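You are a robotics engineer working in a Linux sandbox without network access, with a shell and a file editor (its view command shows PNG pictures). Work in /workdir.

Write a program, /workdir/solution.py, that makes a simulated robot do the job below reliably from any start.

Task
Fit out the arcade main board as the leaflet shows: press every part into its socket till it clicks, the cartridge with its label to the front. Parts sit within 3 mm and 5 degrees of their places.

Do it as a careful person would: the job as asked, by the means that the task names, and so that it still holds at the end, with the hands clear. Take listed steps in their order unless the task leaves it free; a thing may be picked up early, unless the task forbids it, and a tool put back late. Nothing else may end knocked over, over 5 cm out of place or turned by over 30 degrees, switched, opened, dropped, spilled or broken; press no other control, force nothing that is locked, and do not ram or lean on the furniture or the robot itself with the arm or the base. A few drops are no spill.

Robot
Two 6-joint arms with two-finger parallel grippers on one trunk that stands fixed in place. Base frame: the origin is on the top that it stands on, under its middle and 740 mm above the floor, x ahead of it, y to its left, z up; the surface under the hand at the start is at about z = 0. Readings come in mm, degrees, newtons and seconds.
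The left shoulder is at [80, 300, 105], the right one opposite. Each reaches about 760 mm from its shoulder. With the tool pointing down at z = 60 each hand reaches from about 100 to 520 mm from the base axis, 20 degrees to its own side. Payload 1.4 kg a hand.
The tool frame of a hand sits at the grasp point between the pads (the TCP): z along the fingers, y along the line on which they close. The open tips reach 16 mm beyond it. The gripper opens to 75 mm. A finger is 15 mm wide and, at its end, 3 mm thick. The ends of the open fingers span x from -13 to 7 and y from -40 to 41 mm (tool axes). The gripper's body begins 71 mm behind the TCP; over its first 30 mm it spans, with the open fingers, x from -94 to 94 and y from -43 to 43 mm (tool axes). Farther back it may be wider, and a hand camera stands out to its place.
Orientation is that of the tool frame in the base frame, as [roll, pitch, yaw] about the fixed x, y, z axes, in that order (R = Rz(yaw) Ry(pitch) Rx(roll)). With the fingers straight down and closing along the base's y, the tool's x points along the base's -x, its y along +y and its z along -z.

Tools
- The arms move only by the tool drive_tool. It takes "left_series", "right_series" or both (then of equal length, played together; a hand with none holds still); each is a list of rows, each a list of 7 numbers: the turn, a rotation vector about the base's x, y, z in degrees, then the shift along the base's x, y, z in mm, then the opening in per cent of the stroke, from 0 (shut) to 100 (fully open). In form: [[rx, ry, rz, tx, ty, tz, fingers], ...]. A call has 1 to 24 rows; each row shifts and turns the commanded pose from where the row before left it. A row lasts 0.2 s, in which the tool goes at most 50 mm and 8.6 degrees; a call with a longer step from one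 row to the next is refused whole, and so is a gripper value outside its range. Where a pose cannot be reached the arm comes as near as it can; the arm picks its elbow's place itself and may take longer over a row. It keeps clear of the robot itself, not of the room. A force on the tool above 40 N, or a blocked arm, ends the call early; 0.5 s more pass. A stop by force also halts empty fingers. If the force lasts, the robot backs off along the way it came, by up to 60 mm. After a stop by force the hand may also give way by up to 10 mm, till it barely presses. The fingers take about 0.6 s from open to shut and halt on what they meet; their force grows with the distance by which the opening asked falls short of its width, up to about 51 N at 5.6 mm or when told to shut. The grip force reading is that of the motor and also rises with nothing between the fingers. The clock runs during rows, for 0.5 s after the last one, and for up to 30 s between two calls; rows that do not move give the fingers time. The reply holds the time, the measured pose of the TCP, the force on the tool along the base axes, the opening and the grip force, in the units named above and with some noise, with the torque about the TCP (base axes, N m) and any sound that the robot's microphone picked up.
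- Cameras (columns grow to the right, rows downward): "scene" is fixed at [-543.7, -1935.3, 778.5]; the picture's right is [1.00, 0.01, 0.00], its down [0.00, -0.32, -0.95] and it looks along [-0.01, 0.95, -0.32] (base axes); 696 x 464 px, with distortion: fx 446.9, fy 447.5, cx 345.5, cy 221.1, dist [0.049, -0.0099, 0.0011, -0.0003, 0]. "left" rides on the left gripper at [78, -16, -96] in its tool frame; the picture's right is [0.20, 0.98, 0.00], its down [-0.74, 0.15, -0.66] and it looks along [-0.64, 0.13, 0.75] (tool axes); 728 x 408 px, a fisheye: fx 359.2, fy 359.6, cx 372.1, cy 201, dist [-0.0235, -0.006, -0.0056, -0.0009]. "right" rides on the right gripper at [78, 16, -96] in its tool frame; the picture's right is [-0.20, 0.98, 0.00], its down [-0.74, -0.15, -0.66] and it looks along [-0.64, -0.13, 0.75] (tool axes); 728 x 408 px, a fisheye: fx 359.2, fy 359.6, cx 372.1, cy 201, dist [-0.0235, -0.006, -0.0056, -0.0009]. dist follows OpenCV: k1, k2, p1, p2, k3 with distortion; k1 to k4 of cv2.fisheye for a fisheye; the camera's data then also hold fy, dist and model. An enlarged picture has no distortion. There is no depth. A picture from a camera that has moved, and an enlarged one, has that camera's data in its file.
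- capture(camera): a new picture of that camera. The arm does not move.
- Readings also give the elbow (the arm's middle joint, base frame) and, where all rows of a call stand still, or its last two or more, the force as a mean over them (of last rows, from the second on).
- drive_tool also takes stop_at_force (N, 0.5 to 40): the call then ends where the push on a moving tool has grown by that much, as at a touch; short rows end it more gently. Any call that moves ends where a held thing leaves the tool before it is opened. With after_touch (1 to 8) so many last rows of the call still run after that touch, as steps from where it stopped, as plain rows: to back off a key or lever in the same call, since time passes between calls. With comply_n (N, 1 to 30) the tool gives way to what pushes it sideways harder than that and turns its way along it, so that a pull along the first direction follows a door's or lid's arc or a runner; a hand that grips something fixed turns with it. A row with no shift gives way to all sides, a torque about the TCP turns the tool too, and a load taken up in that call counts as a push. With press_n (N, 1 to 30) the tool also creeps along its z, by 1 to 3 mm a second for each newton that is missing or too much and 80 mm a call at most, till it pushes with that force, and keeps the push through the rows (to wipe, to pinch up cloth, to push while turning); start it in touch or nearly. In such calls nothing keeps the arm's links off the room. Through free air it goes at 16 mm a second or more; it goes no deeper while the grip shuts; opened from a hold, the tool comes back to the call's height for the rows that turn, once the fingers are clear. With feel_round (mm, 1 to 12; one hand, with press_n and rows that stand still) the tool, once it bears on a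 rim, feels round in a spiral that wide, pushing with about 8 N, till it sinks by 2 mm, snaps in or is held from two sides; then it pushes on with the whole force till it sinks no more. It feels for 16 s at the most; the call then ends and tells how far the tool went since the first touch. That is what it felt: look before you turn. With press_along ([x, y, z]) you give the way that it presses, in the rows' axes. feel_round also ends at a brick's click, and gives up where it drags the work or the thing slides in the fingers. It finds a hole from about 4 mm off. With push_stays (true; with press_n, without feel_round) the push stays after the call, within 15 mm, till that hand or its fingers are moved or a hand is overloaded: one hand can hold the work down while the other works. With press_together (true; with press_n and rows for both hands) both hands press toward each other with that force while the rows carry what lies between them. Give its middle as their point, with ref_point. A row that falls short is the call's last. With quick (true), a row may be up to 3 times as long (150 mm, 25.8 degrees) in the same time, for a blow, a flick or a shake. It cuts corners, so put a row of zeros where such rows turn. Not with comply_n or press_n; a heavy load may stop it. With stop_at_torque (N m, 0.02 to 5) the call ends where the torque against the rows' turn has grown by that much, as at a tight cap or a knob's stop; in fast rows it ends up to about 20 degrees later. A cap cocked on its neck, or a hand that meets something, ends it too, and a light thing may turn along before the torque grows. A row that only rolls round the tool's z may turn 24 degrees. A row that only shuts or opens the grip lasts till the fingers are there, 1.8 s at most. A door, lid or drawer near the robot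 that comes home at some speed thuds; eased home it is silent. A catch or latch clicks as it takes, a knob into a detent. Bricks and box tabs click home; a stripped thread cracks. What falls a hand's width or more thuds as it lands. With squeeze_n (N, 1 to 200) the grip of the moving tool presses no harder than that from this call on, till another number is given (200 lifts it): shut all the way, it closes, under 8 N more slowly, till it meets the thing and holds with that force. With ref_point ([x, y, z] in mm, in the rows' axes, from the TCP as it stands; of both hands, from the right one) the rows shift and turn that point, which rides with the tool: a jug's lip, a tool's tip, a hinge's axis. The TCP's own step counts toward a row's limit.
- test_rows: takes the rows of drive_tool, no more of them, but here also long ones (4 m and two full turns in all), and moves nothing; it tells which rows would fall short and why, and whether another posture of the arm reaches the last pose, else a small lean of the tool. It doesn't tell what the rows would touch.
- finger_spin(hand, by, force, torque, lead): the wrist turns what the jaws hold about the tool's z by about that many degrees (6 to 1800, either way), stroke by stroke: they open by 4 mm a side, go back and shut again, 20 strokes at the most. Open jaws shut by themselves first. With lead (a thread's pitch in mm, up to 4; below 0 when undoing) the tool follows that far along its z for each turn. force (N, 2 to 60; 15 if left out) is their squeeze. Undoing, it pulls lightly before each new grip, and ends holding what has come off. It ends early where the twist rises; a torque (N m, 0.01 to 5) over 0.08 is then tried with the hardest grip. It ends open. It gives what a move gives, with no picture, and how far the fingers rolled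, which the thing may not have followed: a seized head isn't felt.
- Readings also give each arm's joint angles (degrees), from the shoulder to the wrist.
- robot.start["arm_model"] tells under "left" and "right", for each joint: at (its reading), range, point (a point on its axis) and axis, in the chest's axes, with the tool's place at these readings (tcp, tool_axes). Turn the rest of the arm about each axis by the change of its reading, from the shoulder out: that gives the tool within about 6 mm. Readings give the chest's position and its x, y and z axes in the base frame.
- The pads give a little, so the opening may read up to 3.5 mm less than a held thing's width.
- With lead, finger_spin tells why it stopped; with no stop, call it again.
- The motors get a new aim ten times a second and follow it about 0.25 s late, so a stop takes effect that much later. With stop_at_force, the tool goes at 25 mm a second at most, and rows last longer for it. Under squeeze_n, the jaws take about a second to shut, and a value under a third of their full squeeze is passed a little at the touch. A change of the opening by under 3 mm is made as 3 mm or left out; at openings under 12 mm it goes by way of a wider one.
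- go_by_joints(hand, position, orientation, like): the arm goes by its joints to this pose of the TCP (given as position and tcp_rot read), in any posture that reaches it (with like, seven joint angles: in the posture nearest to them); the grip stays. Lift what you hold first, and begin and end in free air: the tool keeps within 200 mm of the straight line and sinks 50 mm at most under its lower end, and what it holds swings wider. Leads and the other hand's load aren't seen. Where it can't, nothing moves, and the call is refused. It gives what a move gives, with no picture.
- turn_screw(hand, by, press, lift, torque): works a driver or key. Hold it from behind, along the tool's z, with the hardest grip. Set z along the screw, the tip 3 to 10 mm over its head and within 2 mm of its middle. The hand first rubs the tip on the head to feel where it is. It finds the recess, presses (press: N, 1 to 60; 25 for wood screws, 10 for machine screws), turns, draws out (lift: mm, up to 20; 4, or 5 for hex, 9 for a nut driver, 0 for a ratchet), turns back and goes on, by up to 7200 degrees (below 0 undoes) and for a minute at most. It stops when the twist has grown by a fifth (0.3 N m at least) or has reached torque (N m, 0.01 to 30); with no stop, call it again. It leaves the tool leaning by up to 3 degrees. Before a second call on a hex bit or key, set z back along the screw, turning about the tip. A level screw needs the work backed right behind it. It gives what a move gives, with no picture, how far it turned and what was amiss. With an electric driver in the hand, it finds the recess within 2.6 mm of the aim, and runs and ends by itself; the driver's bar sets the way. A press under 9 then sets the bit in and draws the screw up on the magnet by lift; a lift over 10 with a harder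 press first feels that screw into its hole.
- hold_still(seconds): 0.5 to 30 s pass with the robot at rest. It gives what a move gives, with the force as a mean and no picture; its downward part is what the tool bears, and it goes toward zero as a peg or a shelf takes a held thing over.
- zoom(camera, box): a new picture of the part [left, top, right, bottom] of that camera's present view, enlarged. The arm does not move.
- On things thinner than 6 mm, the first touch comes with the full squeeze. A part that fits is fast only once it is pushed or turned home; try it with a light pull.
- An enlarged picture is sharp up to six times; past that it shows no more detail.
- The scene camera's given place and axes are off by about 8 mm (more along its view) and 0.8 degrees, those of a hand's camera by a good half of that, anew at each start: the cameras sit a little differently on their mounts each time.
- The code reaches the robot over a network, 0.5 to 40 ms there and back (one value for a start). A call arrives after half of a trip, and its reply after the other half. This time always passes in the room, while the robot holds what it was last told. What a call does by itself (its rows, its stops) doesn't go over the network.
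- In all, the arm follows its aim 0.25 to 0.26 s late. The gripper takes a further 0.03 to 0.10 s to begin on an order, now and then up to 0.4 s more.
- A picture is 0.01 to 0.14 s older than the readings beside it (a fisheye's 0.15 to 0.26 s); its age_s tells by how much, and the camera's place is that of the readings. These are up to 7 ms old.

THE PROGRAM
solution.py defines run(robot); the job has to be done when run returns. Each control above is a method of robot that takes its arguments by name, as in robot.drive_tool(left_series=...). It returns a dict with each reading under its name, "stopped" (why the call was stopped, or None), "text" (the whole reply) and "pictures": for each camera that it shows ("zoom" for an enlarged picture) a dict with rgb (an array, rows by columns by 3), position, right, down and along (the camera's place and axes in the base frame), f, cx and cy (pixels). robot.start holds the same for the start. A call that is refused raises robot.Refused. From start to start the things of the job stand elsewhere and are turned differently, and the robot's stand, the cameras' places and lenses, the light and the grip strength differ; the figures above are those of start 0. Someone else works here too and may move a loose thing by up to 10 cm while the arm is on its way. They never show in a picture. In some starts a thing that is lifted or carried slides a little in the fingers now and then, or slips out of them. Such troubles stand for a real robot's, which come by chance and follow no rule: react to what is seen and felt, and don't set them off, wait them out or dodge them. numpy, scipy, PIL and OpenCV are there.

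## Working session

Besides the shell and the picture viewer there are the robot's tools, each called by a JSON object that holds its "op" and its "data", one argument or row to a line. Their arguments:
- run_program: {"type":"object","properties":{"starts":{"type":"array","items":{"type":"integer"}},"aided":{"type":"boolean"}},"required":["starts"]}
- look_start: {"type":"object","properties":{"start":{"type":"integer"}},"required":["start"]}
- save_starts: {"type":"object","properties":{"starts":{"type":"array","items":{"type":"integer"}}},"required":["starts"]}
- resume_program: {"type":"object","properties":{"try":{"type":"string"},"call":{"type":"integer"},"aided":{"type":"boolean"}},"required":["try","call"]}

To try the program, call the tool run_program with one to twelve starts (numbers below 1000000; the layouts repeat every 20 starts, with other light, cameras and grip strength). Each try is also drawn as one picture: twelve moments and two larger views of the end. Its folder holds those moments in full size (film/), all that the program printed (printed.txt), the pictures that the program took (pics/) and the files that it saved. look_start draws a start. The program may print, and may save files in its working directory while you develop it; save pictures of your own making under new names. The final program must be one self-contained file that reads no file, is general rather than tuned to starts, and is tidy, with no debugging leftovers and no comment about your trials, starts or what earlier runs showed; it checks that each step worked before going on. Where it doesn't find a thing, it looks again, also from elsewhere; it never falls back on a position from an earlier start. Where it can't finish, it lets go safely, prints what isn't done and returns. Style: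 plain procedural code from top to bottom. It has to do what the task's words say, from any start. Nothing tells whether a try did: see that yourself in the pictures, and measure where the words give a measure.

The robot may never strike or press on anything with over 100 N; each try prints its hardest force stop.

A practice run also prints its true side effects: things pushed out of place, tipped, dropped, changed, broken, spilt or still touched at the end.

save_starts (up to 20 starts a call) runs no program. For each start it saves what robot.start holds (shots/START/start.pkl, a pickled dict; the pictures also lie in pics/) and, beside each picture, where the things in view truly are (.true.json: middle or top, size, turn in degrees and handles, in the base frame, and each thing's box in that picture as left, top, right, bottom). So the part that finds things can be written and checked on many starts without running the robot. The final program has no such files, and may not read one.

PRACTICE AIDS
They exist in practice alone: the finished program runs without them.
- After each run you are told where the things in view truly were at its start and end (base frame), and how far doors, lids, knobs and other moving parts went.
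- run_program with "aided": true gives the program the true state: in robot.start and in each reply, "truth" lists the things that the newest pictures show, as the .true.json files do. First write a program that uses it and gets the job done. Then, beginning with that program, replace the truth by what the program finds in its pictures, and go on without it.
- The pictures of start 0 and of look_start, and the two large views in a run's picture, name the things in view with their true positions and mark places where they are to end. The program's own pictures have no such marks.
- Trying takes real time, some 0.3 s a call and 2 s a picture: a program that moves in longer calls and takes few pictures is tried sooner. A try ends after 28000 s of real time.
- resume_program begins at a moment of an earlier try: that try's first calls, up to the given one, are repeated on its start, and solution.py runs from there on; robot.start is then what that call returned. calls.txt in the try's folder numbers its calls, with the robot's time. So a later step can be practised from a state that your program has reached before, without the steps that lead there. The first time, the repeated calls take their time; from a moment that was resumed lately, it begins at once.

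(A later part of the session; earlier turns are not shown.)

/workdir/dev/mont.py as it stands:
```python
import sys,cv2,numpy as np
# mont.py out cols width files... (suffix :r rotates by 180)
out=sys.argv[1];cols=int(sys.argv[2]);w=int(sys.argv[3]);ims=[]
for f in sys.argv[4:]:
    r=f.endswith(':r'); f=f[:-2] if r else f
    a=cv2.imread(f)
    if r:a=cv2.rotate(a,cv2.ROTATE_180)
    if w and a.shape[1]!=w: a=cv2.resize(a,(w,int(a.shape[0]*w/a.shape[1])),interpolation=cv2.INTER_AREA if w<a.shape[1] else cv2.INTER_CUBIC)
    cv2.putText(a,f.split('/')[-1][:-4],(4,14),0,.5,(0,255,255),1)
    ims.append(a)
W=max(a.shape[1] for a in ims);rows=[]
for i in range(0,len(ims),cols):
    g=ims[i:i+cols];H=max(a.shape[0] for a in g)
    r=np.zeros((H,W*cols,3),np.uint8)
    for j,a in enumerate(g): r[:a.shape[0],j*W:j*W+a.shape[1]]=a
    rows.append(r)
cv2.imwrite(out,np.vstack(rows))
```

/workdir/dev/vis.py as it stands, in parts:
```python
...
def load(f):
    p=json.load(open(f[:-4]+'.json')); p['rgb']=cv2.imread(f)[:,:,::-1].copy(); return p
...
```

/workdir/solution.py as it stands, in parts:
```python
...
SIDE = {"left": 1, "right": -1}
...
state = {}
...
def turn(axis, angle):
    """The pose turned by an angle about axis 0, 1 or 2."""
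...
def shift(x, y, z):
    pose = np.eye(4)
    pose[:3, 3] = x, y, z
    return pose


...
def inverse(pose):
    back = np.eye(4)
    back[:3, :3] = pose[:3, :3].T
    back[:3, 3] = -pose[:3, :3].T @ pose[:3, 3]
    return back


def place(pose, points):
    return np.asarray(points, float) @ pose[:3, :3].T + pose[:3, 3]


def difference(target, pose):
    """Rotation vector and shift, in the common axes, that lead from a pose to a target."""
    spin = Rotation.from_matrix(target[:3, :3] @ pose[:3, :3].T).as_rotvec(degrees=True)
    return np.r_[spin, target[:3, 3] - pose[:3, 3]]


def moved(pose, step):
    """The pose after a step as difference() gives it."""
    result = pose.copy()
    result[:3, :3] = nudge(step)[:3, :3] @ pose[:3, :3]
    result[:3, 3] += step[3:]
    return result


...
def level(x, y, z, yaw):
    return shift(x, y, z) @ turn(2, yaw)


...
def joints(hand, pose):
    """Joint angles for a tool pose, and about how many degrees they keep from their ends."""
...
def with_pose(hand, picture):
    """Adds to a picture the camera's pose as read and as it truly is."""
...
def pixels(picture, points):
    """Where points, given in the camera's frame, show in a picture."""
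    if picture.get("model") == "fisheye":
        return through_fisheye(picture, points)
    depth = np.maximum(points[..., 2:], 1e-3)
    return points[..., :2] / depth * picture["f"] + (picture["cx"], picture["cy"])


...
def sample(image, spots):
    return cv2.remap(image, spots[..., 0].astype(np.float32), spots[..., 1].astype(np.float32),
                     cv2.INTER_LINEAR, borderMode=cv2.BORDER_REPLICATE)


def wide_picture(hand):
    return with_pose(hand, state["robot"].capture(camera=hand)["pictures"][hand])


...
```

View /workdir/runs/007_start14/film.png

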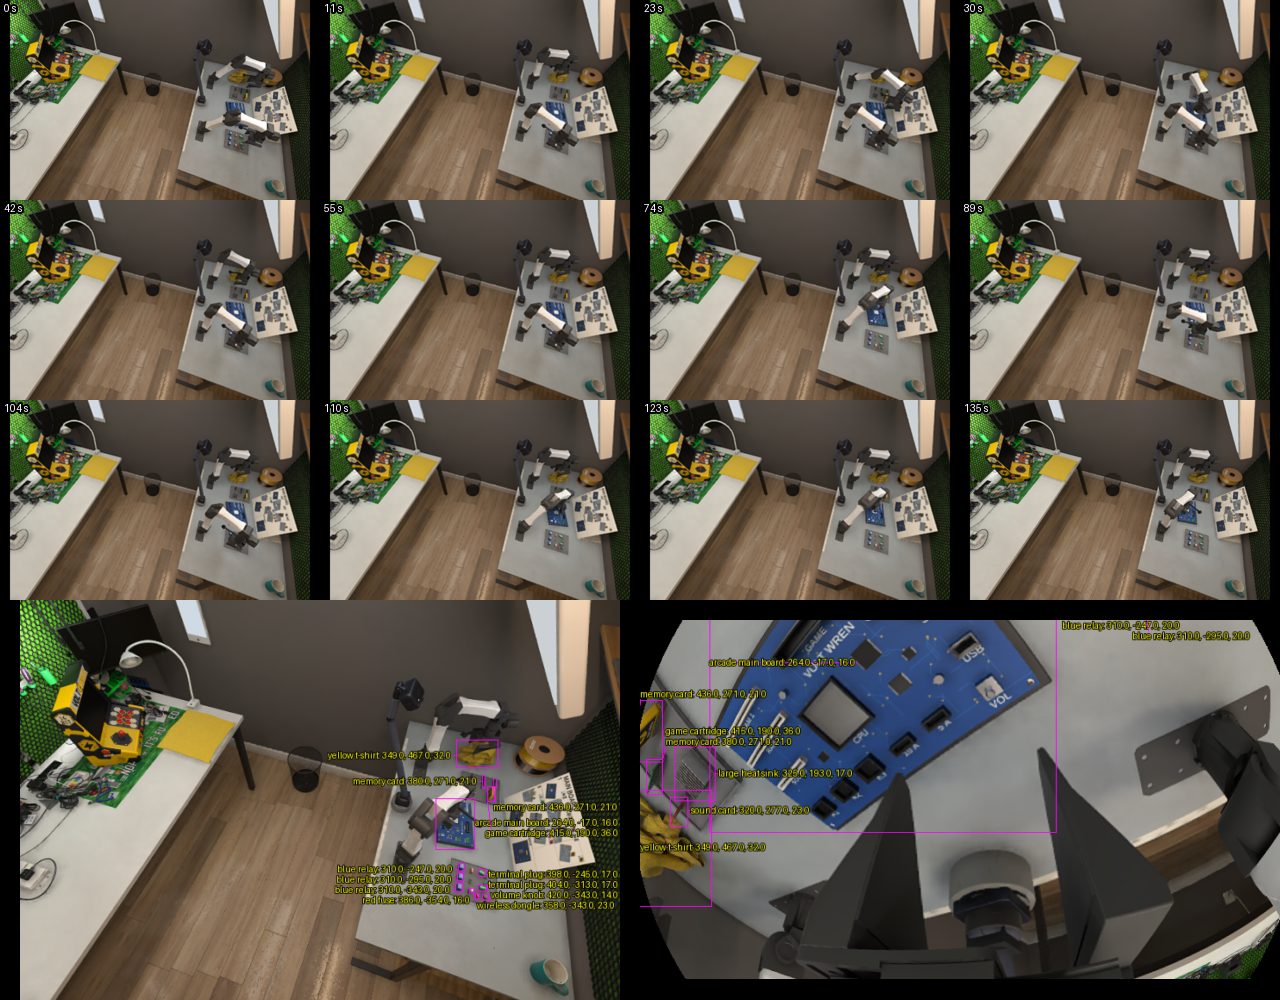

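```bash
cd /workdir; cat runs/007_start14/printed.txt | head -40; tail -25 runs/007_start14/calls.txt | cut -c1-300; ls runs/007_start14/pics | head -60
```

```text
[array([335.67746289, -18.47368421,  15.6       ]), array([321.98635744, -36.55388813,  15.6       ])]
left True 38 (array([356.5, -20.3,  10.7]), np.float64(-75.7)) [-1.2 -0.9 -0.2  5.7 -7.6 -3.6]
left True 31 (array([343.8,  -8.5,  16.5]), np.float64(-75.8)) [ 0.1  0.4  0.4  0.2  0.5 -0.3]
left True 24 (array([343.7, -13.1,  12.9]), np.float64(-75.8)) [-0.2  0.  -0.3 -0.5 -0.7 -2.1]
left True 32 (array([347.5, -12.9,  17.5]), np.float64(-75.9)) [-0.6 -0.4  0.2  0.7  0.2  2.6]
left True 45 (array([348.7, -17.6,  18.9]), np.float64(-75.8)) [ 0.1 -0.5 -0.2 -1.9 -0.9  0.7]
left True 32 (array([347.8, -17. ,  14.6]), np.float64(-75.9)) [-0.2  0.4  0.1  1.2 -0.1 -4.1]
left True 38 (array([346.4, -11.9,  18.4]), np.float64(-75.7)) [0.  0.2 0.2 0.7 0.9 3.4]
rms 0.71 err [-0.    0.2   0.81  1.28 -1.68 -2.12  0.04  0.09  0.71  0.98  0.15 -1.01  0.   -0.    0.08 -0.32 -0.04  0.19 -5.48  3.86 -6.67]
tips [array([  4.5, -39.5,  15.6]), array([ 4.6, 39.7, 15.6])]
rms 0.84 err [-0.    0.44  0.33  1.61 -1.67 -2.04  0.03  0.09  0.76  1.08  0.13 -1.03 -0.   -0.    0.22 -0.31 -0.1   0.25 -5.23  3.23 -5.47]
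board [339.4 -19.7  15.6] -78.16756862940107
right True 44 (array([355.2, -17.7,  18.6]), np.float64(-75.7)) [-1.8 -0.8  0.1  2.6 -6.9  3.6]
right True 42 (array([352.3,  -8.6,  15. ]), np.float64(-75.8)) [ 0.5 -0.2  0.1 -0.6 -0.1 -0.5]
right True 31 (array([350.4, -10. ,  14.8]), np.float64(-75.9)) [-0.5 -0.3 -0.5  0.5 -0.4  2. ]
right True 30 (array([352.5,  -8.5,  16.4]), np.float64(-75.7)) [-0.2 -0.1  0.4 -0.   0.3 -1.6]
right True 33 (array([354. , -11.3,  15.9]), np.float64(-75.8)) [-0.2 -0.   0.  -0.1  0.4  0.5]
right True 41 (array([350.8, -10.5,  16. ]), np.float64(-75.6)) [-0.1 -0.1 -0.2 -0.3  0.3 -0.8]
right True 25 (array([353.4,  -9. ,  15.8]), np.float64(-75.8)) [ 0.3 -0.1  0.  -0.2 -0.7  0.1]
rms 0.77 err [ 0.37 -0.61  0.38 -0.67  2.33 -1.91  0.04  0.1   1.04  0.91 -0.44 -0.57 -0.05 -1.92 -0.56 -0.15 -0.02  0.09 -1.73 -3.2   3.42]
tips [array([  5.4, -38.7,  15.6]), array([ 5.6, 39.8, 15.6])]
rms 0.85 err [ 0.41 -0.84  0.51 -0.74  2.37 -2.11  0.04  0.12  1.08  0.95 -0.48 -0.59 -0.05 -1.96 -0.46 -0.14  0.06 -0.   -2.28 -2.88  3.91]
board [347.6  -9.1  15.6] -76.99811463345257
(np.float64(9.073235891617443), 2) -13.001885366547413
26 [ -0.54   0.42  -0.24   1.59  -0.9  -22.6 ]
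25 [ 0.16 -0.08 -0.01 -0.15  0.46 -7.5 ]
25 [-0.07 -0.19  0.08 -0.32 -0.03 -6.11]
23 [-0.11 -0.19  0.1   0.19  0.33 -1.67]
clock: 114.6
left_position: [270.8, 375.8, 149.8]
left_tcp_rot: [178.0, 5.1, -158.6]
left_contact_force: [0.1, 0.2, 0.5]
left_mean force: [0.53, 0.27, 0.29]
left_ft_torque: [0.02, 0.01, -0.01]
left_grip_width: 75.0
left_grip_force: 0.1
left_joint angles: [-18.6, -5.3, 0.0, 103.4, 76.9, 92.2, 2.8]
left_elbow: [56.0, 299.0, 368.0]
right_position: [351.7, -4.4, 36.9]
right_tcp_rot: [-179.5, -1.5, -75.5]
55 108.7 s zoom
56 110.3 s drive_tool
57 110.3 s zoom
58 111.9 s drive_tool
59 112.0 s zoom
60 113.0 s drive_tool
61 113.0 s zoom
62 114.6 s drive_tool
63 115.3 s drive_tool
64 116.3 s drive_tool
65 117.2 s drive_tool
66 118.3 s drive_tool
67 121.0 s drive_tool
68 122.2 s drive_tool
69 123.1 s drive_tool
70 124.1 s drive_tool
71 125.3 s drive_tool
72 126.4 s drive_tool
73 127.5 s drive_tool
74 128.5 s drive_tool
75 129.8 s drive_tool
76 131.1 s drive_tool
77 131.2 s zoom
78 135.0 s drive_tool
79 135.0 s capture
000_left.json
000_left.png
000_right.json
000_right.png
000_scene.json
000_scene.png
002_left.json
002_left.png
006_right.json
006_right.png
011_zoom.json
011_zoom.png
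013_zoom.json
013_zoom.png
016_zoom.json
016_zoom.png
018_zoom.json
018_zoom.png
021_zoom.json
021_zoom.png
023_zoom.json
023_zoom.png
026_zoom.json
026_zoom.png
029_zoom.json
029_zoom.png
031_zoom.json
031_zoom.png
033_zoom.json
033_zoom.png
036_zoom.json
036_zoom.png
040_zoom.json
040_zoom.png
043_zoom.json
043_zoom.png
045_zoom.json
045_zoom.png
048_zoom.json
048_zoom.png
050_zoom.json
050_zoom.png
053_zoom.json
053_zoom.png
055_zoom.json
055_zoom.png
058_zoom.json
058_zoom.png
060_zoom.json
060_zoom.png
062_zoom.json
062_zoom.png
065_zoom.json
065_zoom.png
070_zoom.json
070_zoom.png
073_zoom.json
073_zoom.png
075_zoom.json
075_zoom.png
```

```bash
cd /workdir; cat dev/dl.py; cat > dev/c1.py <<'E'
import pickle,sys,numpy as np
sys.path.insert(0,'/workdir')
import solution as S
np.set_printoptions(suppress=True,linewidth=220,precision=2)
from scipy.spatial.transform import Rotation as R
L=pickle.load(open('runs/007_start14/log.pkl','rb'))
def rd(r,h):
    p=S.shift(*r[h+'_position']);p[:3,:3]=R.from_euler('xyz',r[h+'_tcp_rot'],degrees=True).as_matrix();return p
h='right'
cmd=rd(L['start'],h)
for i,(n,kw,r) in enumerate(L['log']):
    if n!='drive_tool' or h+'_series' not in kw: continue
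    for row in kw[h+'_series']: cmd=S.moved(cmd,np.array(row[:6]))
    p=rd(r,h)
    print(i+1,S.difference(cmd,p),'dq',S.joints(h,cmd)[0]-S.joints(h,p)[0],r[h+'_contact_force'],r[h+'_ft_torque'],r['stopped'])
print(L['log'][66][2]['text'])
E
python3 dev/c1.py
```

```text
from vis import *
from b2 import vias
from scipy.spatial import cKDTree
def getlog(run):
    L=pickle.load(open(f'../runs/{run}/log.pkl','rb'))
    fs=sorted(glob.glob(f'../runs/{run}/pics/*_zoom.png')); k=0
    for e in L:
        if e['p'] is not None:
            e['f']=fs[k];k+=1
    return L
def tool(e,h=None):
    h=h or e['h'];r=e['r'];return T_(Rot.from_euler('xyz',r[h+'_tcp_rot'],degrees=True).as_matrix(),r[h+'_position'])
def boardpose(p,T,M,uv=None):
    if uv is None:
        c=back(p,T,[[364,364]],0); uv=vias(p,p['f']/ap(T,c)[0,2])
    if len(uv)<6: return None
    X=back(p,T,uv,0)[:,:2]; best=(0,); tr=cKDTree(M)
    for a in np.arange(-9,9.1,1):
      for s in (.92,.96,1,1.04,1.08):
        c=X.mean(0);Y=(X-c)@Rz(a)[:2,:2].T*s+c
        D=(M[None]-Y[:,None]).reshape(-1,2);D=D[abs(D).max(1)<45]
        n=cKDTree(D).query_ball_point(D,1.8,return_length=True);i=n.argmax()
        if n[i]>best[0]:best=(n[i],Y+D[i])
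    d,j=tr.query(best[1]);ok=d<2
    for it,t in enumerate((3,2,1.2,.7,.5,.5)):
        if ok.sum()<5: return None
        P=np.c_[M[j[ok]],np.zeros(ok.sum())]
        r=least_squares(lambda x:np.r_[(proj(p,T@v2T(x),P)-uv[ok]).ravel(),x[:3]*(20 if it<2 else 0)],np.zeros(6),loss='soft_l1',f_scale=.3 if it>2 else 1,x_scale=[.01]*3+[1]*3);T=T@v2T(r.x)
        d,j=tr.query(back(p,T,uv,0)[:,:2]);ok=d<t
    return T,uv,ok,j,np.median(abs(r.fun))
if __name__=='__main__':
    L=getlog('006_start12'); M,_=pickle.load(open('b3.pkl','rb')); TB=T_(Rz(-94),[240,17,15])
    for e in L:
        if e['p'] is None or e['tag'] not in('cal','step'): continue
        p=load(e['f']); e['bp']=boardpose(p,inv(camT(p))@TB,M)
        if e['tag']=='cal':
            if e['bp'] is None: print(e['f'],None); continue
            T=camT(p)@e['bp'][0]
            print(e['h'][0],e['f'][-12:-9],len(e['bp'][1]),e['bp'][2].sum(),round(e['bp'][4],2),T[:3,3].round(1),Rot.from_matrix(T[:3,:3]@Rz(94)).as_rotvec(degrees=True).round(1))
    pickle.dump(L,open('l6.pkl','wb'))
4 [-0.1  -0.27 -0.38  1.08 -1.22 -0.14] dq [-0.28 -0.08  0.08 -0.21 -0.21 -0.09] [1.1, 0.4, 1.6] [-0.01, 0.02, 0.02] None
6 [-0.14 -0.09 -0.46 -0.33 -0.89 -0.64] dq [-0.21 -0.14  0.25 -0.25 -0.12 -0.24] [1.0, -0.2, 1.3] [0.07, 0.01, 0.0] None
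30 [ 0.15 -0.26 -0.46  1.44 -1.39  1.16] dq [-0.28 -0.27  0.11 -0.13 -0.1  -0.17] [0.1, -0.8, -1.0] [-0.01, 0.02, 0.05] None
32 [ 0.26 -0.43 -0.3   0.91 -1.41  0.67] dq [-0.26 -0.59  0.66 -0.57 -0.03 -0.05] [-2.8, -2.3, -1.9] [0.03, 0.0, -0.03] None
34 [ 0.04 -0.52 -0.62  1.39 -1.86  2.67] dq [-0.22 -0.42  0.04  0.02 -0.34 -0.38] [-2.2, -2.6, -1.3] [0.03, 0.01, 0.05] None
36 [ 0.23 -0.37 -0.23  1.41 -1.58  1.12] dq [-0.24 -0.52  0.52 -0.4  -0.16  0.01] [0.6, -0.2, -1.4] [-0.04, 0.02, 0.06] None
38 [ 0.2  -0.09 -0.26  1.33 -1.24  1.64] dq [-0.28 -0.14 -0.15  0.08  0.07  0.01] [0.0, -0.3, 0.1] [0.0, -0.01, 0.01] None
40 [ 0.02 -0.32 -0.37  1.   -0.96  0.85] dq [-0.13 -0.13  0.05 -0.1  -0.22 -0.25] [0.9, 1.4, 0.3] [-0.01, 0.02, 0.03] None
42 [ 0.11 -0.24 -0.39  0.87 -1.57  0.91] dq [-0.21 -0.52  0.64 -0.39 -0.11 -0.17] [1.9, 0.8, 0.5] [-0.02, 0.03, 0.01] None
44 [-0.35 -0.23 -0.22  0.35 -1.22 -0.06] dq [-0.08 -0.12  0.1  -0.18 -0.37 -0.14] [1.5, 0.3, 0.9] [0.03, -0.01, 0.01] None
46 [-0.22 -0.02 -0.56  0.09 -1.78 -0.74] dq [-0.27  0.01  0.17 -0.17 -0.22 -0.28] [1.5, 0.8, 0.1] [0.03, 0.02, 0.02] None
48 [ 0.06 -0.26 -0.46  0.2  -1.2   1.24] dq [-0.22 -0.19 -0.03 -0.04  0.02 -0.24] [1.3, 0.3, 0.8] [-0.02, 0.04, 0.02] None
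50 [-0.19 -0.45 -0.41 -0.47 -1.65 -0.08] dq [-0.21 -0.46  0.53 -0.49 -0.23 -0.2 ] [3.1, 2.0, 1.6] [0.04, 0.04, 0.01] None
52 [-0.32 -0.45 -0.63 -0.1  -0.87 -0.41] dq [-0.19 -0.42  0.41 -0.5  -0.16 -0.43] [1.0, -0.2, 1.1] [0.01, 0.05, 0.05] None
53 [-0.17  0.03 -0.43 -0.6  -0.77 -0.61] dq [-0.16 -0.09  0.22 -0.15 -0.18 -0.26] [1.1, -0.1, 0.9] [0.0, 0.06, 0.03] None
54 [-0.46  0.23 -0.64  1.06 -1.55 -3.3 ] dq [-0.23  0.59 -0.16  0.08 -0.12 -0.41] [-0.3, 0.5, 0.9] [0.01, 0.0, -0.01] None
56 [-0.26  0.13 -0.65  0.71 -1.03 -2.66] dq [-0.17  0.42 -0.06 -0.06 -0.06 -0.48] [0.2, 0.0, 1.0] [0.02, 0.03, 0.02] None
58 [-0.38 -0.03 -0.56  0.19 -0.66 -0.96] dq [-0.01  0.35 -0.29  0.24 -0.26 -0.56] [1.0, 0.8, 0.5] [0.0, 0.01, -0.02] None
60 [-0.14 -0.24 -0.28  0.96 -0.26 -1.76] dq [-0.03  0.17  0.16 -0.37 -0.28 -0.25] [-3.8, -4.6, -0.9] [0.02, -0.01, 0.09] None
62 [-0.09 -0.44 -0.37  1.76  0.14 -1.36] dq [-0.04  0.21 -0.01 -0.4  -0.39 -0.34] [-2.0, -1.4, -0.2] [0.2, -0.18, 0.0] None
63 [-0.15 -0.47 -1.37 -3.78  0.4  -2.18] dq [ 0.51 -0.37  1.17 -0.92 -0.46 -1.88] [3.2, 2.0, 2.9] [-0.01, 0.46, 0.09] None
64 [ -0.44   1.65  -3.   -15.27   1.43  -3.31] dq [ 1.14  0.09  0.57  0.88  0.98 -4.17] [5.5, -0.3, 0.6] [-0.07, 0.57, 0.37] None
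65 [  0.12   5.11  -4.18 -32.23   3.92  -5.16] dq [ 1.87  0.02  0.83  2.36  4.16 -6.07] [8.6, -0.1, -0.2] [-0.05, 0.17, 0.61] None
66 [  0.71   9.62  -4.23 -51.23   6.28  -7.23] dq [ 2.58 -0.    1.19  3.95  8.3  -6.77] [8.4, -3.7, -0.3] [0.02, -0.04, 0.61] None
67 [ -1.34  11.12  -2.24 -48.5   -2.6   -7.6 ] dq [ 1.74  0.91  0.7   5.44  8.65 -3.83] [2.4, 2.4, 2.0] [0.24, 0.03, 0.4] stopped in row 3 (right hand): the held thing left the tool; the commanded pose is now the measured one
68 [ -3.19  11.89  -2.47 -52.74  -8.73  -7.99] dq [ 1.9   1.21  0.86  6.92  8.39 -3.99] [0.7, -1.6, -0.4] [0.15, -0.06, 0.22] None
69 [ -4.67  13.3   -3.74 -63.73 -14.4   -8.6 ] dq [ 2.5   0.89  2.    7.98  9.04 -5.72] [5.8, 4.7, 1.0] [-0.07, 0.06, 0.4] None
70 [ -5.44  16.86  -4.59 -81.19 -19.31  -9.33] dq [ 3.14  0.46  3.28  9.49 12.01 -6.94] [10.8, 4.7, 2.0] [0.21, 0.11, 0.44] None
71 [  -6.58   21.18   -5.07 -100.22  -22.88   -9.57] dq [ 3.99  0.77  3.82 11.42 15.64 -7.8 ] [9.9, -2.7, -0.7] [0.07, -0.05, 0.44] None
72 [  -7.1    24.7    -5.64 -114.93  -25.5   -10.03] dq [ 4.57  0.82  5.25 11.44 19.24 -8.07] [14.0, 1.9, 4.1] [-0.1, -0.23, 0.46] None
73 [  -7.69   26.75   -6.09 -123.2   -26.58  -10.42] dq [ 5.05  1.23  6.04 10.95 21.43 -8.37] [14.4, 0.5, 0.4] [-0.01, -0.08, 0.46] None
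74 [  -7.75   28.12   -6.46 -127.95  -27.02  -10.62] dq [ 5.26  1.38  6.72 10.17 23.17 -8.52] [15.3, 0.5, 0.3] [0.3, -0.1, 0.48] None
75 [  -7.62   28.44   -4.74 -127.45  -25.82  -11.42] dq [ 5.41  1.85  6.24 10.49 23.24 -6.97] [14.4, 0.4, 2.2] [0.21, -0.71, 0.16] None
76 [  0.03   9.8   -2.6  -44.19  -0.45  -2.76] dq [ 1.99 -0.99  4.74 -0.27  9.82 -2.15] [-1.0, -0.7, -1.3] [0.04, -0.05, 0.03] None
78 [ -9.63   2.44  -1.52 -42.24  -2.29  -8.21] dq [  9.56   4.93  -1.83   7.01  -0.8  -11.17] [-0.2, 0.1, -0.5] [0.01, 0.04, 0.06] None
clock: 121.0
left_position: [270.8, 375.7, 149.7]
left_tcp_rot: [178.0, 5.1, -158.6]
left_contact_force: [-1.4, -0.1, -0.4]
left_ft_torque: [0.0, 0.05, -0.02]
left_grip_width: 75.0
left_grip_force: 0.0
left_joint angles: [-18.6, -5.3, 0.0, 103.4, 76.9, 92.3, 2.8]
left_elbow: [56.0, 299.0, 368.0]
right_position: [310.7, 10.5, 36.5]
right_tcp_rot: [-177.1, 0.8, -82.7]
right_contact_force: [2.4, 2.4, 2.0]
right_ft_torque: [0.24, 0.03, 0.4]
right_grip_width: 3.0
right_grip_force: 58.3
right_joint angles: [56.0, 35.1, 0.0, 78.7, 63.7, 91.7, -41.3]
right_elbow: [156.0, -158.0, 321.1]
right joints allow a turn about the tool's z of: [160.0, -70.0]
chest position: [0.0, -0.1, 105.0]
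chest axes: [[1.0, 0.0, 0.0], [0.0, 1.0, 0.0], [0.0, 0.0, 1.0]]
stopped in row 3 (right hand): the held thing left the tool; the commanded pose is now the measured one
```

```bash
cd /workdir; python3 dev/mont.py v/a.png 2 728 runs/007_start14/pics/033_zoom.png:r runs/007_start14/pics/031_zoom.png:r runs/007_start14/pics/060_zoom.png:r runs/007_start14/pics/062_zoom.png:r; cat dev/sec.py; cat dev/vis.py; python3 -c "
import json;print(json.dumps(json.load(open('shots/14/pics/000_right.true.json')))[:1500])"
```

```text
from dl import *
from scipy.ndimage import maximum_filter
def section(V,To,ax,half,span,zr,res=.1):
    """edge-focus map in the plane (axis ax, z) of the frame To; edges run along the other axis"""
    u=np.arange(-half,half+.01,res); z=np.arange(zr[0],zr[1]+.01,res); acc=np.zeros((len(z),len(u)));cnt=acc+1e-9
    U,Z=np.meshgrid(u,z)
    for p,T in V:
        if 'G' not in p:
            g=np.log(cv2.GaussianBlur(p['rgb'].astype(np.float32),(0,0),.8)+12); p['G']=(cv2.Sobel(g,-1,1,0)/8,cv2.Sobel(g,-1,0,1)/8)
        s=0;ok=True
        Tc=T@To
        e=np.zeros(3);e[1-ax]=1
        t=proj(p,Tc,e)-proj(p,Tc,e*0);n=np.array([t[1],-t[0]])/np.linalg.norm(t)
        G=p['G'][0]*np.float32(n[0])+p['G'][1]*np.float32(n[1])
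        for w in span:
            P=np.zeros(U.shape+(3,));P[...,ax]=U;P[...,1-ax]=w;P[...,2]=Z
            uv=proj(p,Tc,P).astype(np.float32); ok=ok&(uv.min(2)>3)&(uv.max(2)<724)
            s=s+cv2.remap(G,uv[...,0],uv[...,1],cv2.INTER_LINEAR)
        m=np.linalg.norm(s/len(span),axis=2)
        acc+=ok*np.tanh(m/.06); cnt=cnt+ok
    return u,z,acc/cnt
def peaks(u,z,a,n=8,thr=.3):
    a=cv2.GaussianBlur(a,(0,0),1)
    m=(a==maximum_filter(a,(21,7)))&(a>thr); i,j=np.nonzero(m); o=np.argsort(-a[i,j])[:n]
    return ' '.join('(%.1f,%.1f|%d)'%t for t in sorted(zip(u[j[o]],z[i[o]],100*a[i[o],j[o]])))
if __name__=='__main__':
    M,V0=pickle.load(open('b3.pkl','rb')); L=pickle.load(open('l6.pkl','rb'))
    V=[(load(f),T) for f,T in V0[2:34]]+[(load(e['f']),e['bp'][0]) for e in L if e['tag']=='cal' and e.get('bp')]
    S=dict(ram1=(-78,62,38,4),ram2=(-78,30,38,4),snd=(-88,-8,25,4),cpu=(-10,-2,23,23),game=(24,60,29,8),keys=(96,56,13,6),stick=(96,14,13,6),usb=(96,-26,9,5),vol=(90,-60,7,7),k1=(-98,-55,11,9),k2=(-62,-55,11,9),k3=(-26,-55,11,9),f10=(12,-56,10,4),f5=(46,-56,10,4))
    ims=[]
    for k,(x,y,a,b) in S.items():
        for ax in (0,1):
            h=(a,b)[ax];o=(b,a)[ax]
            u,z,m=section(V,T_(np.eye(3),[x,y,0]),ax,h+3,np.linspace(-.3*o,.3*o,5),(-2,15))
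            print(k,'xy'[ax],peaks(u,z,m))
            if ax==1 and k!='cpu': ims.append(np.pad(m[::-1],((0,3),(0,250-m.shape[1]))))
    im=np.vstack([np.hstack(ims[i:i+4]) for i in (1,5,9)])
    cv2.imwrite('../v/a.png',cv2.resize((np.clip(im,0,1)*255).astype(np.uint8),None,fx=1.3,fy=1.3))
import numpy as np, cv2, json, glob, pickle
from scipy.spatial.transform import Rotation as Rot
from scipy.optimize import least_squares
def load(f):
    p=json.load(open(f[:-4]+'.json')); p['rgb']=cv2.imread(f)[:,:,::-1].copy(); return p
def T_(R,t):
    T=np.eye(4);T[:3,:3]=R;T[:3,3]=t;return T
def camT(p):
    u,_,v=np.linalg.svd(np.array([p['right'],p['down'],p['along']]).T); return T_(u@v,p['position'])
def K_(p): return np.array([[p['f'],0,p['cx']],[0,p.get('fy',p['f']),p['cy']],[0,0,1.]])
def inv(T): return np.linalg.inv(T)
def ap(T,X): return np.asarray(X,float)@T[:3,:3].T+T[:3,3]
def proj(p,Tco,X):
    c=ap(Tco,X); return c[...,:2]/c[...,2:]*p['f']+[p['cx'],p['cy']]
def v2T(v): return T_(Rot.from_rotvec(v[:3]).as_matrix(),v[3:])
def T2v(T): return np.r_[Rot.from_matrix(T[:3,:3]).as_rotvec(),T[:3,3]]
def Rz(a): return Rot.from_euler('z',a,degrees=True).as_matrix()
def ortho(p,Tco,z,x0,x1,y0,y1,s,img=None):
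    X,Y=np.meshgrid(x0+(np.arange(int((x1-x0)*s))+.5)/s,y1-(np.arange(int((y1-y0)*s))+.5)/s)
    uv=proj(p,Tco,np.dstack([X,Y,np.full_like(X,z)])).astype(np.float32)
    return cv2.remap(p['rgb'] if img is None else img,uv[...,0],uv[...,1],cv2.INTER_LINEAR)
def back(p,Tco,uv,z):
    To=inv(Tco); d=np.c_[(np.atleast_2d(uv)-[p['cx'],p['cy']])/p['f'],np.ones(len(np.atleast_2d(uv)))]@To[:3,:3].T
    return To[:3,3]+d*((z-To[2,3])/d[:,2])[:,None]
def save(f,rgb): cv2.imwrite(f,np.ascontiguousarray(rgb[:,:,::-1]))
{"time_s": 0.0, "things": [{"name": "arcade main board", "centre": [352.0, -16.0, 16.0], "size": [256.0, 176.0, 32.0], "yaw": -78.0, "tilt": 0, "foot_top_z": [0.0, 33.0], "box": [507, -167, 755, 154]}, {"name": "volume knob", "centre": [420.0, -343.0, 14.0], "size": [20.0, 20.0, 18.0], "yaw": -90.0, "tilt": 0, "foot_top_z": [5.0, 23.0], "box": [289, 115, 324, 156]}, {"name": "large heat sink", "centre": [325.0, 193.0, 17.0], "size": [40.0, 40.0, 24.0], "yaw": -90.0, "tilt": 0, "foot_top_z": [5.0, 29.0]}, {"name": "memory card", "centre": [436.0, 271.0, 21.0], "size": [68.0, 4.0, 31.0], "yaw": -90.0, "tilt": 0, "foot_top_z": [5.0, 36.0]}, {"name": "memory card", "centre": [380.0, 271.0, 21.0], "size": [68.0, 4.0, 31.0], "yaw": -90.0, "tilt": 0, "foot_top_z": [5.0, 36.0]}, {"name": "sound card", "centre": [320.0, 277.0, 23.0], "size": [42.0, 4.0, 36.0], "yaw": -90.0, "tilt": 0, "foot_top_z": [5.0, 41.0]}, {"name": "blue relay", "centre": [310.0, -247.0, 20.0], "size": [22.0, 18.0, 29.0], "yaw": -90.0, "tilt": 0, "foot_top_z": [5.0, 34.0], "box": [392, -98, 450, -52]}, {"name": "blue relay", "centre": [310.0, -295.0, 20.0], "size": [22.0, 18.0, 29.0], "yaw": -90.0, "tilt": 0, "foot_top_z": [5.0, 34.0], "box": [294, -77, 354, -32]}, {"name": "blue relay", "centre": [310.0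, -343.0, 20.0], "size": [22.0, 18.0, 29.0], "yaw": -90.0, "tilt": 0, "foot_top_z": [5.0, 34.0], "box": [204, -49, 272, 3]}, {"name": "red fuse", "centre": [386.0, -354.0, 16.0], "size": [20.0, 6.0, 21.0], "yaw":
```

View /workdir/v/a.png

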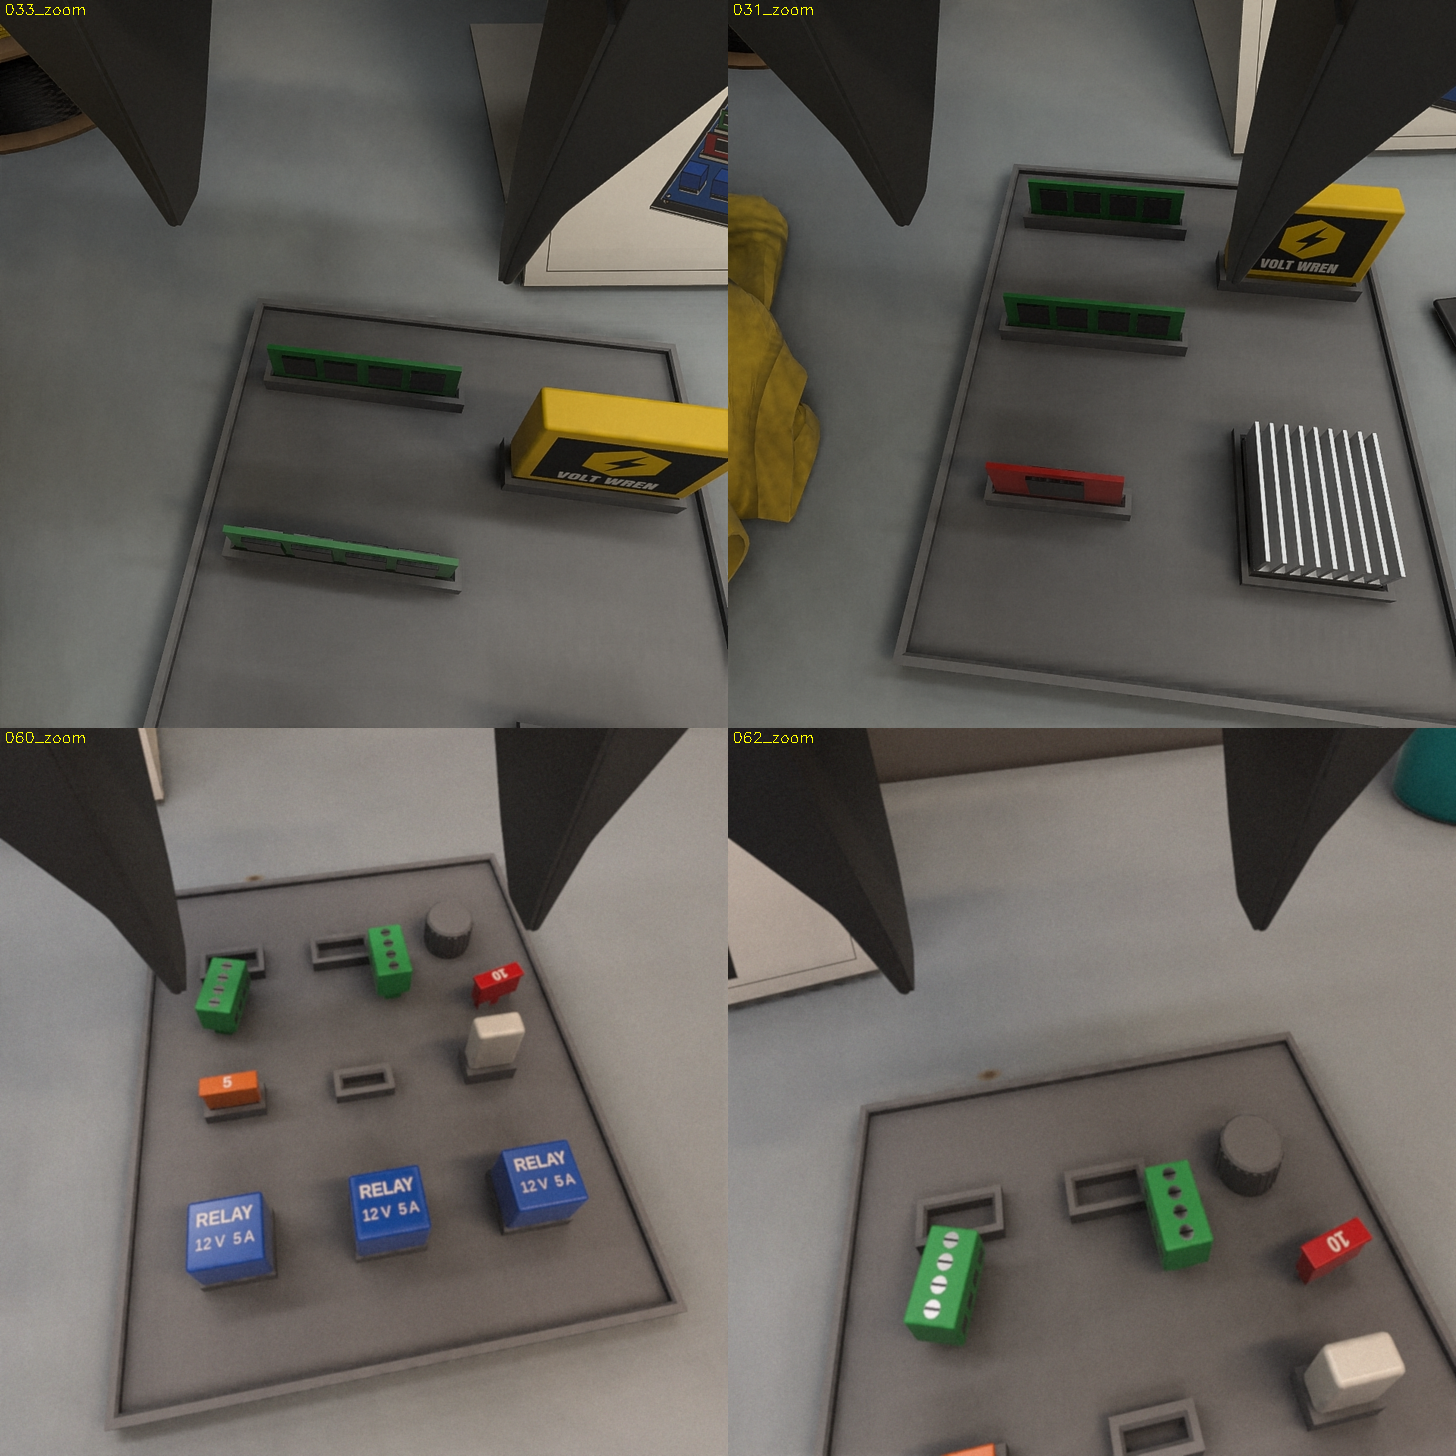

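```bash
cd /workdir; cat > dev/c2.py <<'E'
import pickle,sys,numpy as np,cv2,glob,json
sys.path.insert(0,'/workdir')
import solution as S
np.set_printoptions(suppress=True,linewidth=220,precision=1)
L=pickle.load(open('runs/007_start14/log.pkl','rb'))
S.state.update(L['state']);S.state['reply']=L['log'][-2][2]
f=sorted(glob.glob('runs/007_start14/pics/*_right.png'))[-1]
p=dict(L['log'][-1][2]['pictures']['right']);p['rgb']=cv2.imread(f);p=S.with_pose('right',p)
X,Y=np.meshgrid(np.arange(400,-60,-.7),np.arange(300,-350,-.7),indexing='ij')
g=np.dstack([X,Y,0*X]);im=S.sample(p['rgb'],S.pixels(p,S.place(S.inverse(p['camera']),g)))
for x in range(0,400,50): cv2.line(im,(0,int((400-x)/.7)),(2000,int((400-x)/.7)),(0,255,255));cv2.putText(im,str(x),(0,int((400-x)/.7)),0,.5,(0,255,255))
for y in range(-300,300,100): cv2.line(im,(int((300-y)/.7),0),(int((300-y)/.7),2000),(0,255,255))
cv2.imwrite('v/a.png',im)
SK=dict(left=[(-10,-3,45,4),(-88,-8,45,2),(-78,62,42,2),(-78,30,42,2),(24,58,75,2)],right=[(96,-26,50,2),(96,56,48,2),(96,14,48,2),(-98,-54,48,2),(-62,-54,48,2),(-26,-54,48,2),(90,-60,55,8),(12,-56,48,2),(46,-56,48,2)])
def marg(h,B,both):
    return min((min if both and n==2 else max)(S.joints(h,B@S.shift(x,y,z)@S.turn(2,360/n*k)@S.DOWN)[1] for k in range(n)) for x,y,z,n in SK[h])
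for yaw in range(-180,180,30):
    out=[]
    for cx in (210,250):
      for hs in (('left','right'),('left',),('right',)):
        out.append(max((round(min(marg(h,S.level(cx,y,0,yaw),False) for h in hs)),y) for y in range(-50,51,10)))
    print(yaw,out)
E
python3 dev/c2.py
```

```text
-180 [(12, 0), (20, 50), (18, -50), (5, -10), (16, 50), (13, -50)]
-150 [(11, -30), (20, 50), (15, -50), (8, -40), (18, 50), (10, -50)]
-120 [(9, -20), (18, 50), (16, -50), (6, -20), (16, 50), (13, -50)]
-90 [(12, 0), (18, 50), (21, -50), (9, 0), (15, 50), (19, -50)]
-60 [(17, 30), (19, 50), (26, -50), (15, 40), (16, 50), (26, -50)]
-30 [(20, 20), (21, 50), (24, -50), (17, 20), (19, 50), (20, -50)]
0 [(18, -50), (23, 50), (18, -50), (13, -50), (22, 50), (13, -50)]
30 [(15, -50), (23, 50), (15, -50), (10, -50), (23, 50), (10, -50)]
60 [(13, -30), (23, 50), (16, -50), (8, -30), (23, 50), (12, -50)]
90 [(10, -10), (20, 50), (17, -50), (5, -10), (18, 50), (14, -50)]
120 [(12, 10), (19, 50), (21, -50), (7, 20), (15, 50), (19, -50)]
150 [(16, 30), (18, 50), (22, -50), (11, 40), (15, 50), (20, -50)]
```

View /workdir/v/a.png

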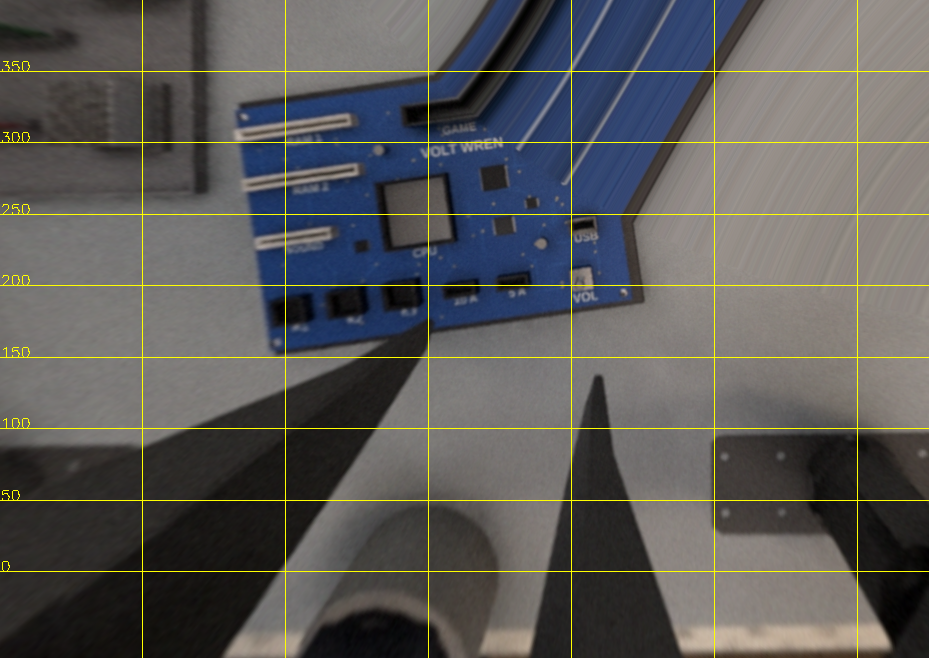

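```bash
cd /workdir; cat > dev/data.py <<'E'
import pickle,sys,numpy as np,cv2,glob,json
sys.path.insert(0,'/workdir')
import solution as S
np.set_printoptions(suppress=True,linewidth=220,precision=2)
def kept(run):
    """kept pictures of a run with rgb; sets S.state"""
    L=pickle.load(open(f'/workdir/runs/{run}/log.pkl','rb'))
    S.state.update(L['state'])
    fs=[f for f in sorted(glob.glob(f'/workdir/runs/{run}/pics/*.png'),key=lambda f:int(f.split('/')[-1].split('_')[0])) if not f.split('/')[-1].startswith('000_')]
    out=[]
    for k in L['kept']:
        k=dict(k);k['file']=fs[k['n']-1];k['rgb']=cv2.imread(k['file'])[:,:,::-1].copy();out.append(k)
    return out,L
def truth(n):
    T={}
    for c in ('left','right','scene'):
        for t in json.load(open(f'/workdir/shots/{n%20}/pics/000_{c}.true.json'))['things']:
            T[(t['name'],tuple(t['centre']))]=t
    return list(T.values())
def save(f,rgb): cv2.imwrite('/workdir/v/'+f,np.ascontiguousarray(rgb[:,:,::-1]))
def grid(ims,cols):
    ims=list(ims)
    while len(ims)%cols: ims.append(ims[0]*0)
    return np.vstack([np.hstack(ims[i:i+cols]) for i in range(0,len(ims),cols)])
E
cat > dev/c3.py <<'E'
from data import *
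ims=[]
for r in ('007_start14','007_start6'):
  K,L=kept(r)
  print([(t['name'],t['centre'],t['yaw'],t['size']) for t in truth(int(r.split('start')[1])) if 'tray' in t['name']])
  for p in K[1::4]:
    s=S.SIDE[p['hand']]
    X,Y=np.meshgrid(np.arange(500,250,-.35),np.arange(125,-125,-.35)+(235 if s>0 else -295),indexing='ij')
    ims.append(S.sample(p['rgb'],S.pixels(p,S.place(S.inverse(p['camera']),np.dstack([X,Y,0*X+14])))))
save('a.png',grid(ims,2))
E
cd dev; python3 c3.py
```

```text
[('component tray', [370.0, -295.0, 7.0], -90.0, [170.0, 196.0, 14.0])]
[('component tray', [370.0, -295.0, 7.0], -90.0, [170.0, 196.0, 14.0])]
```

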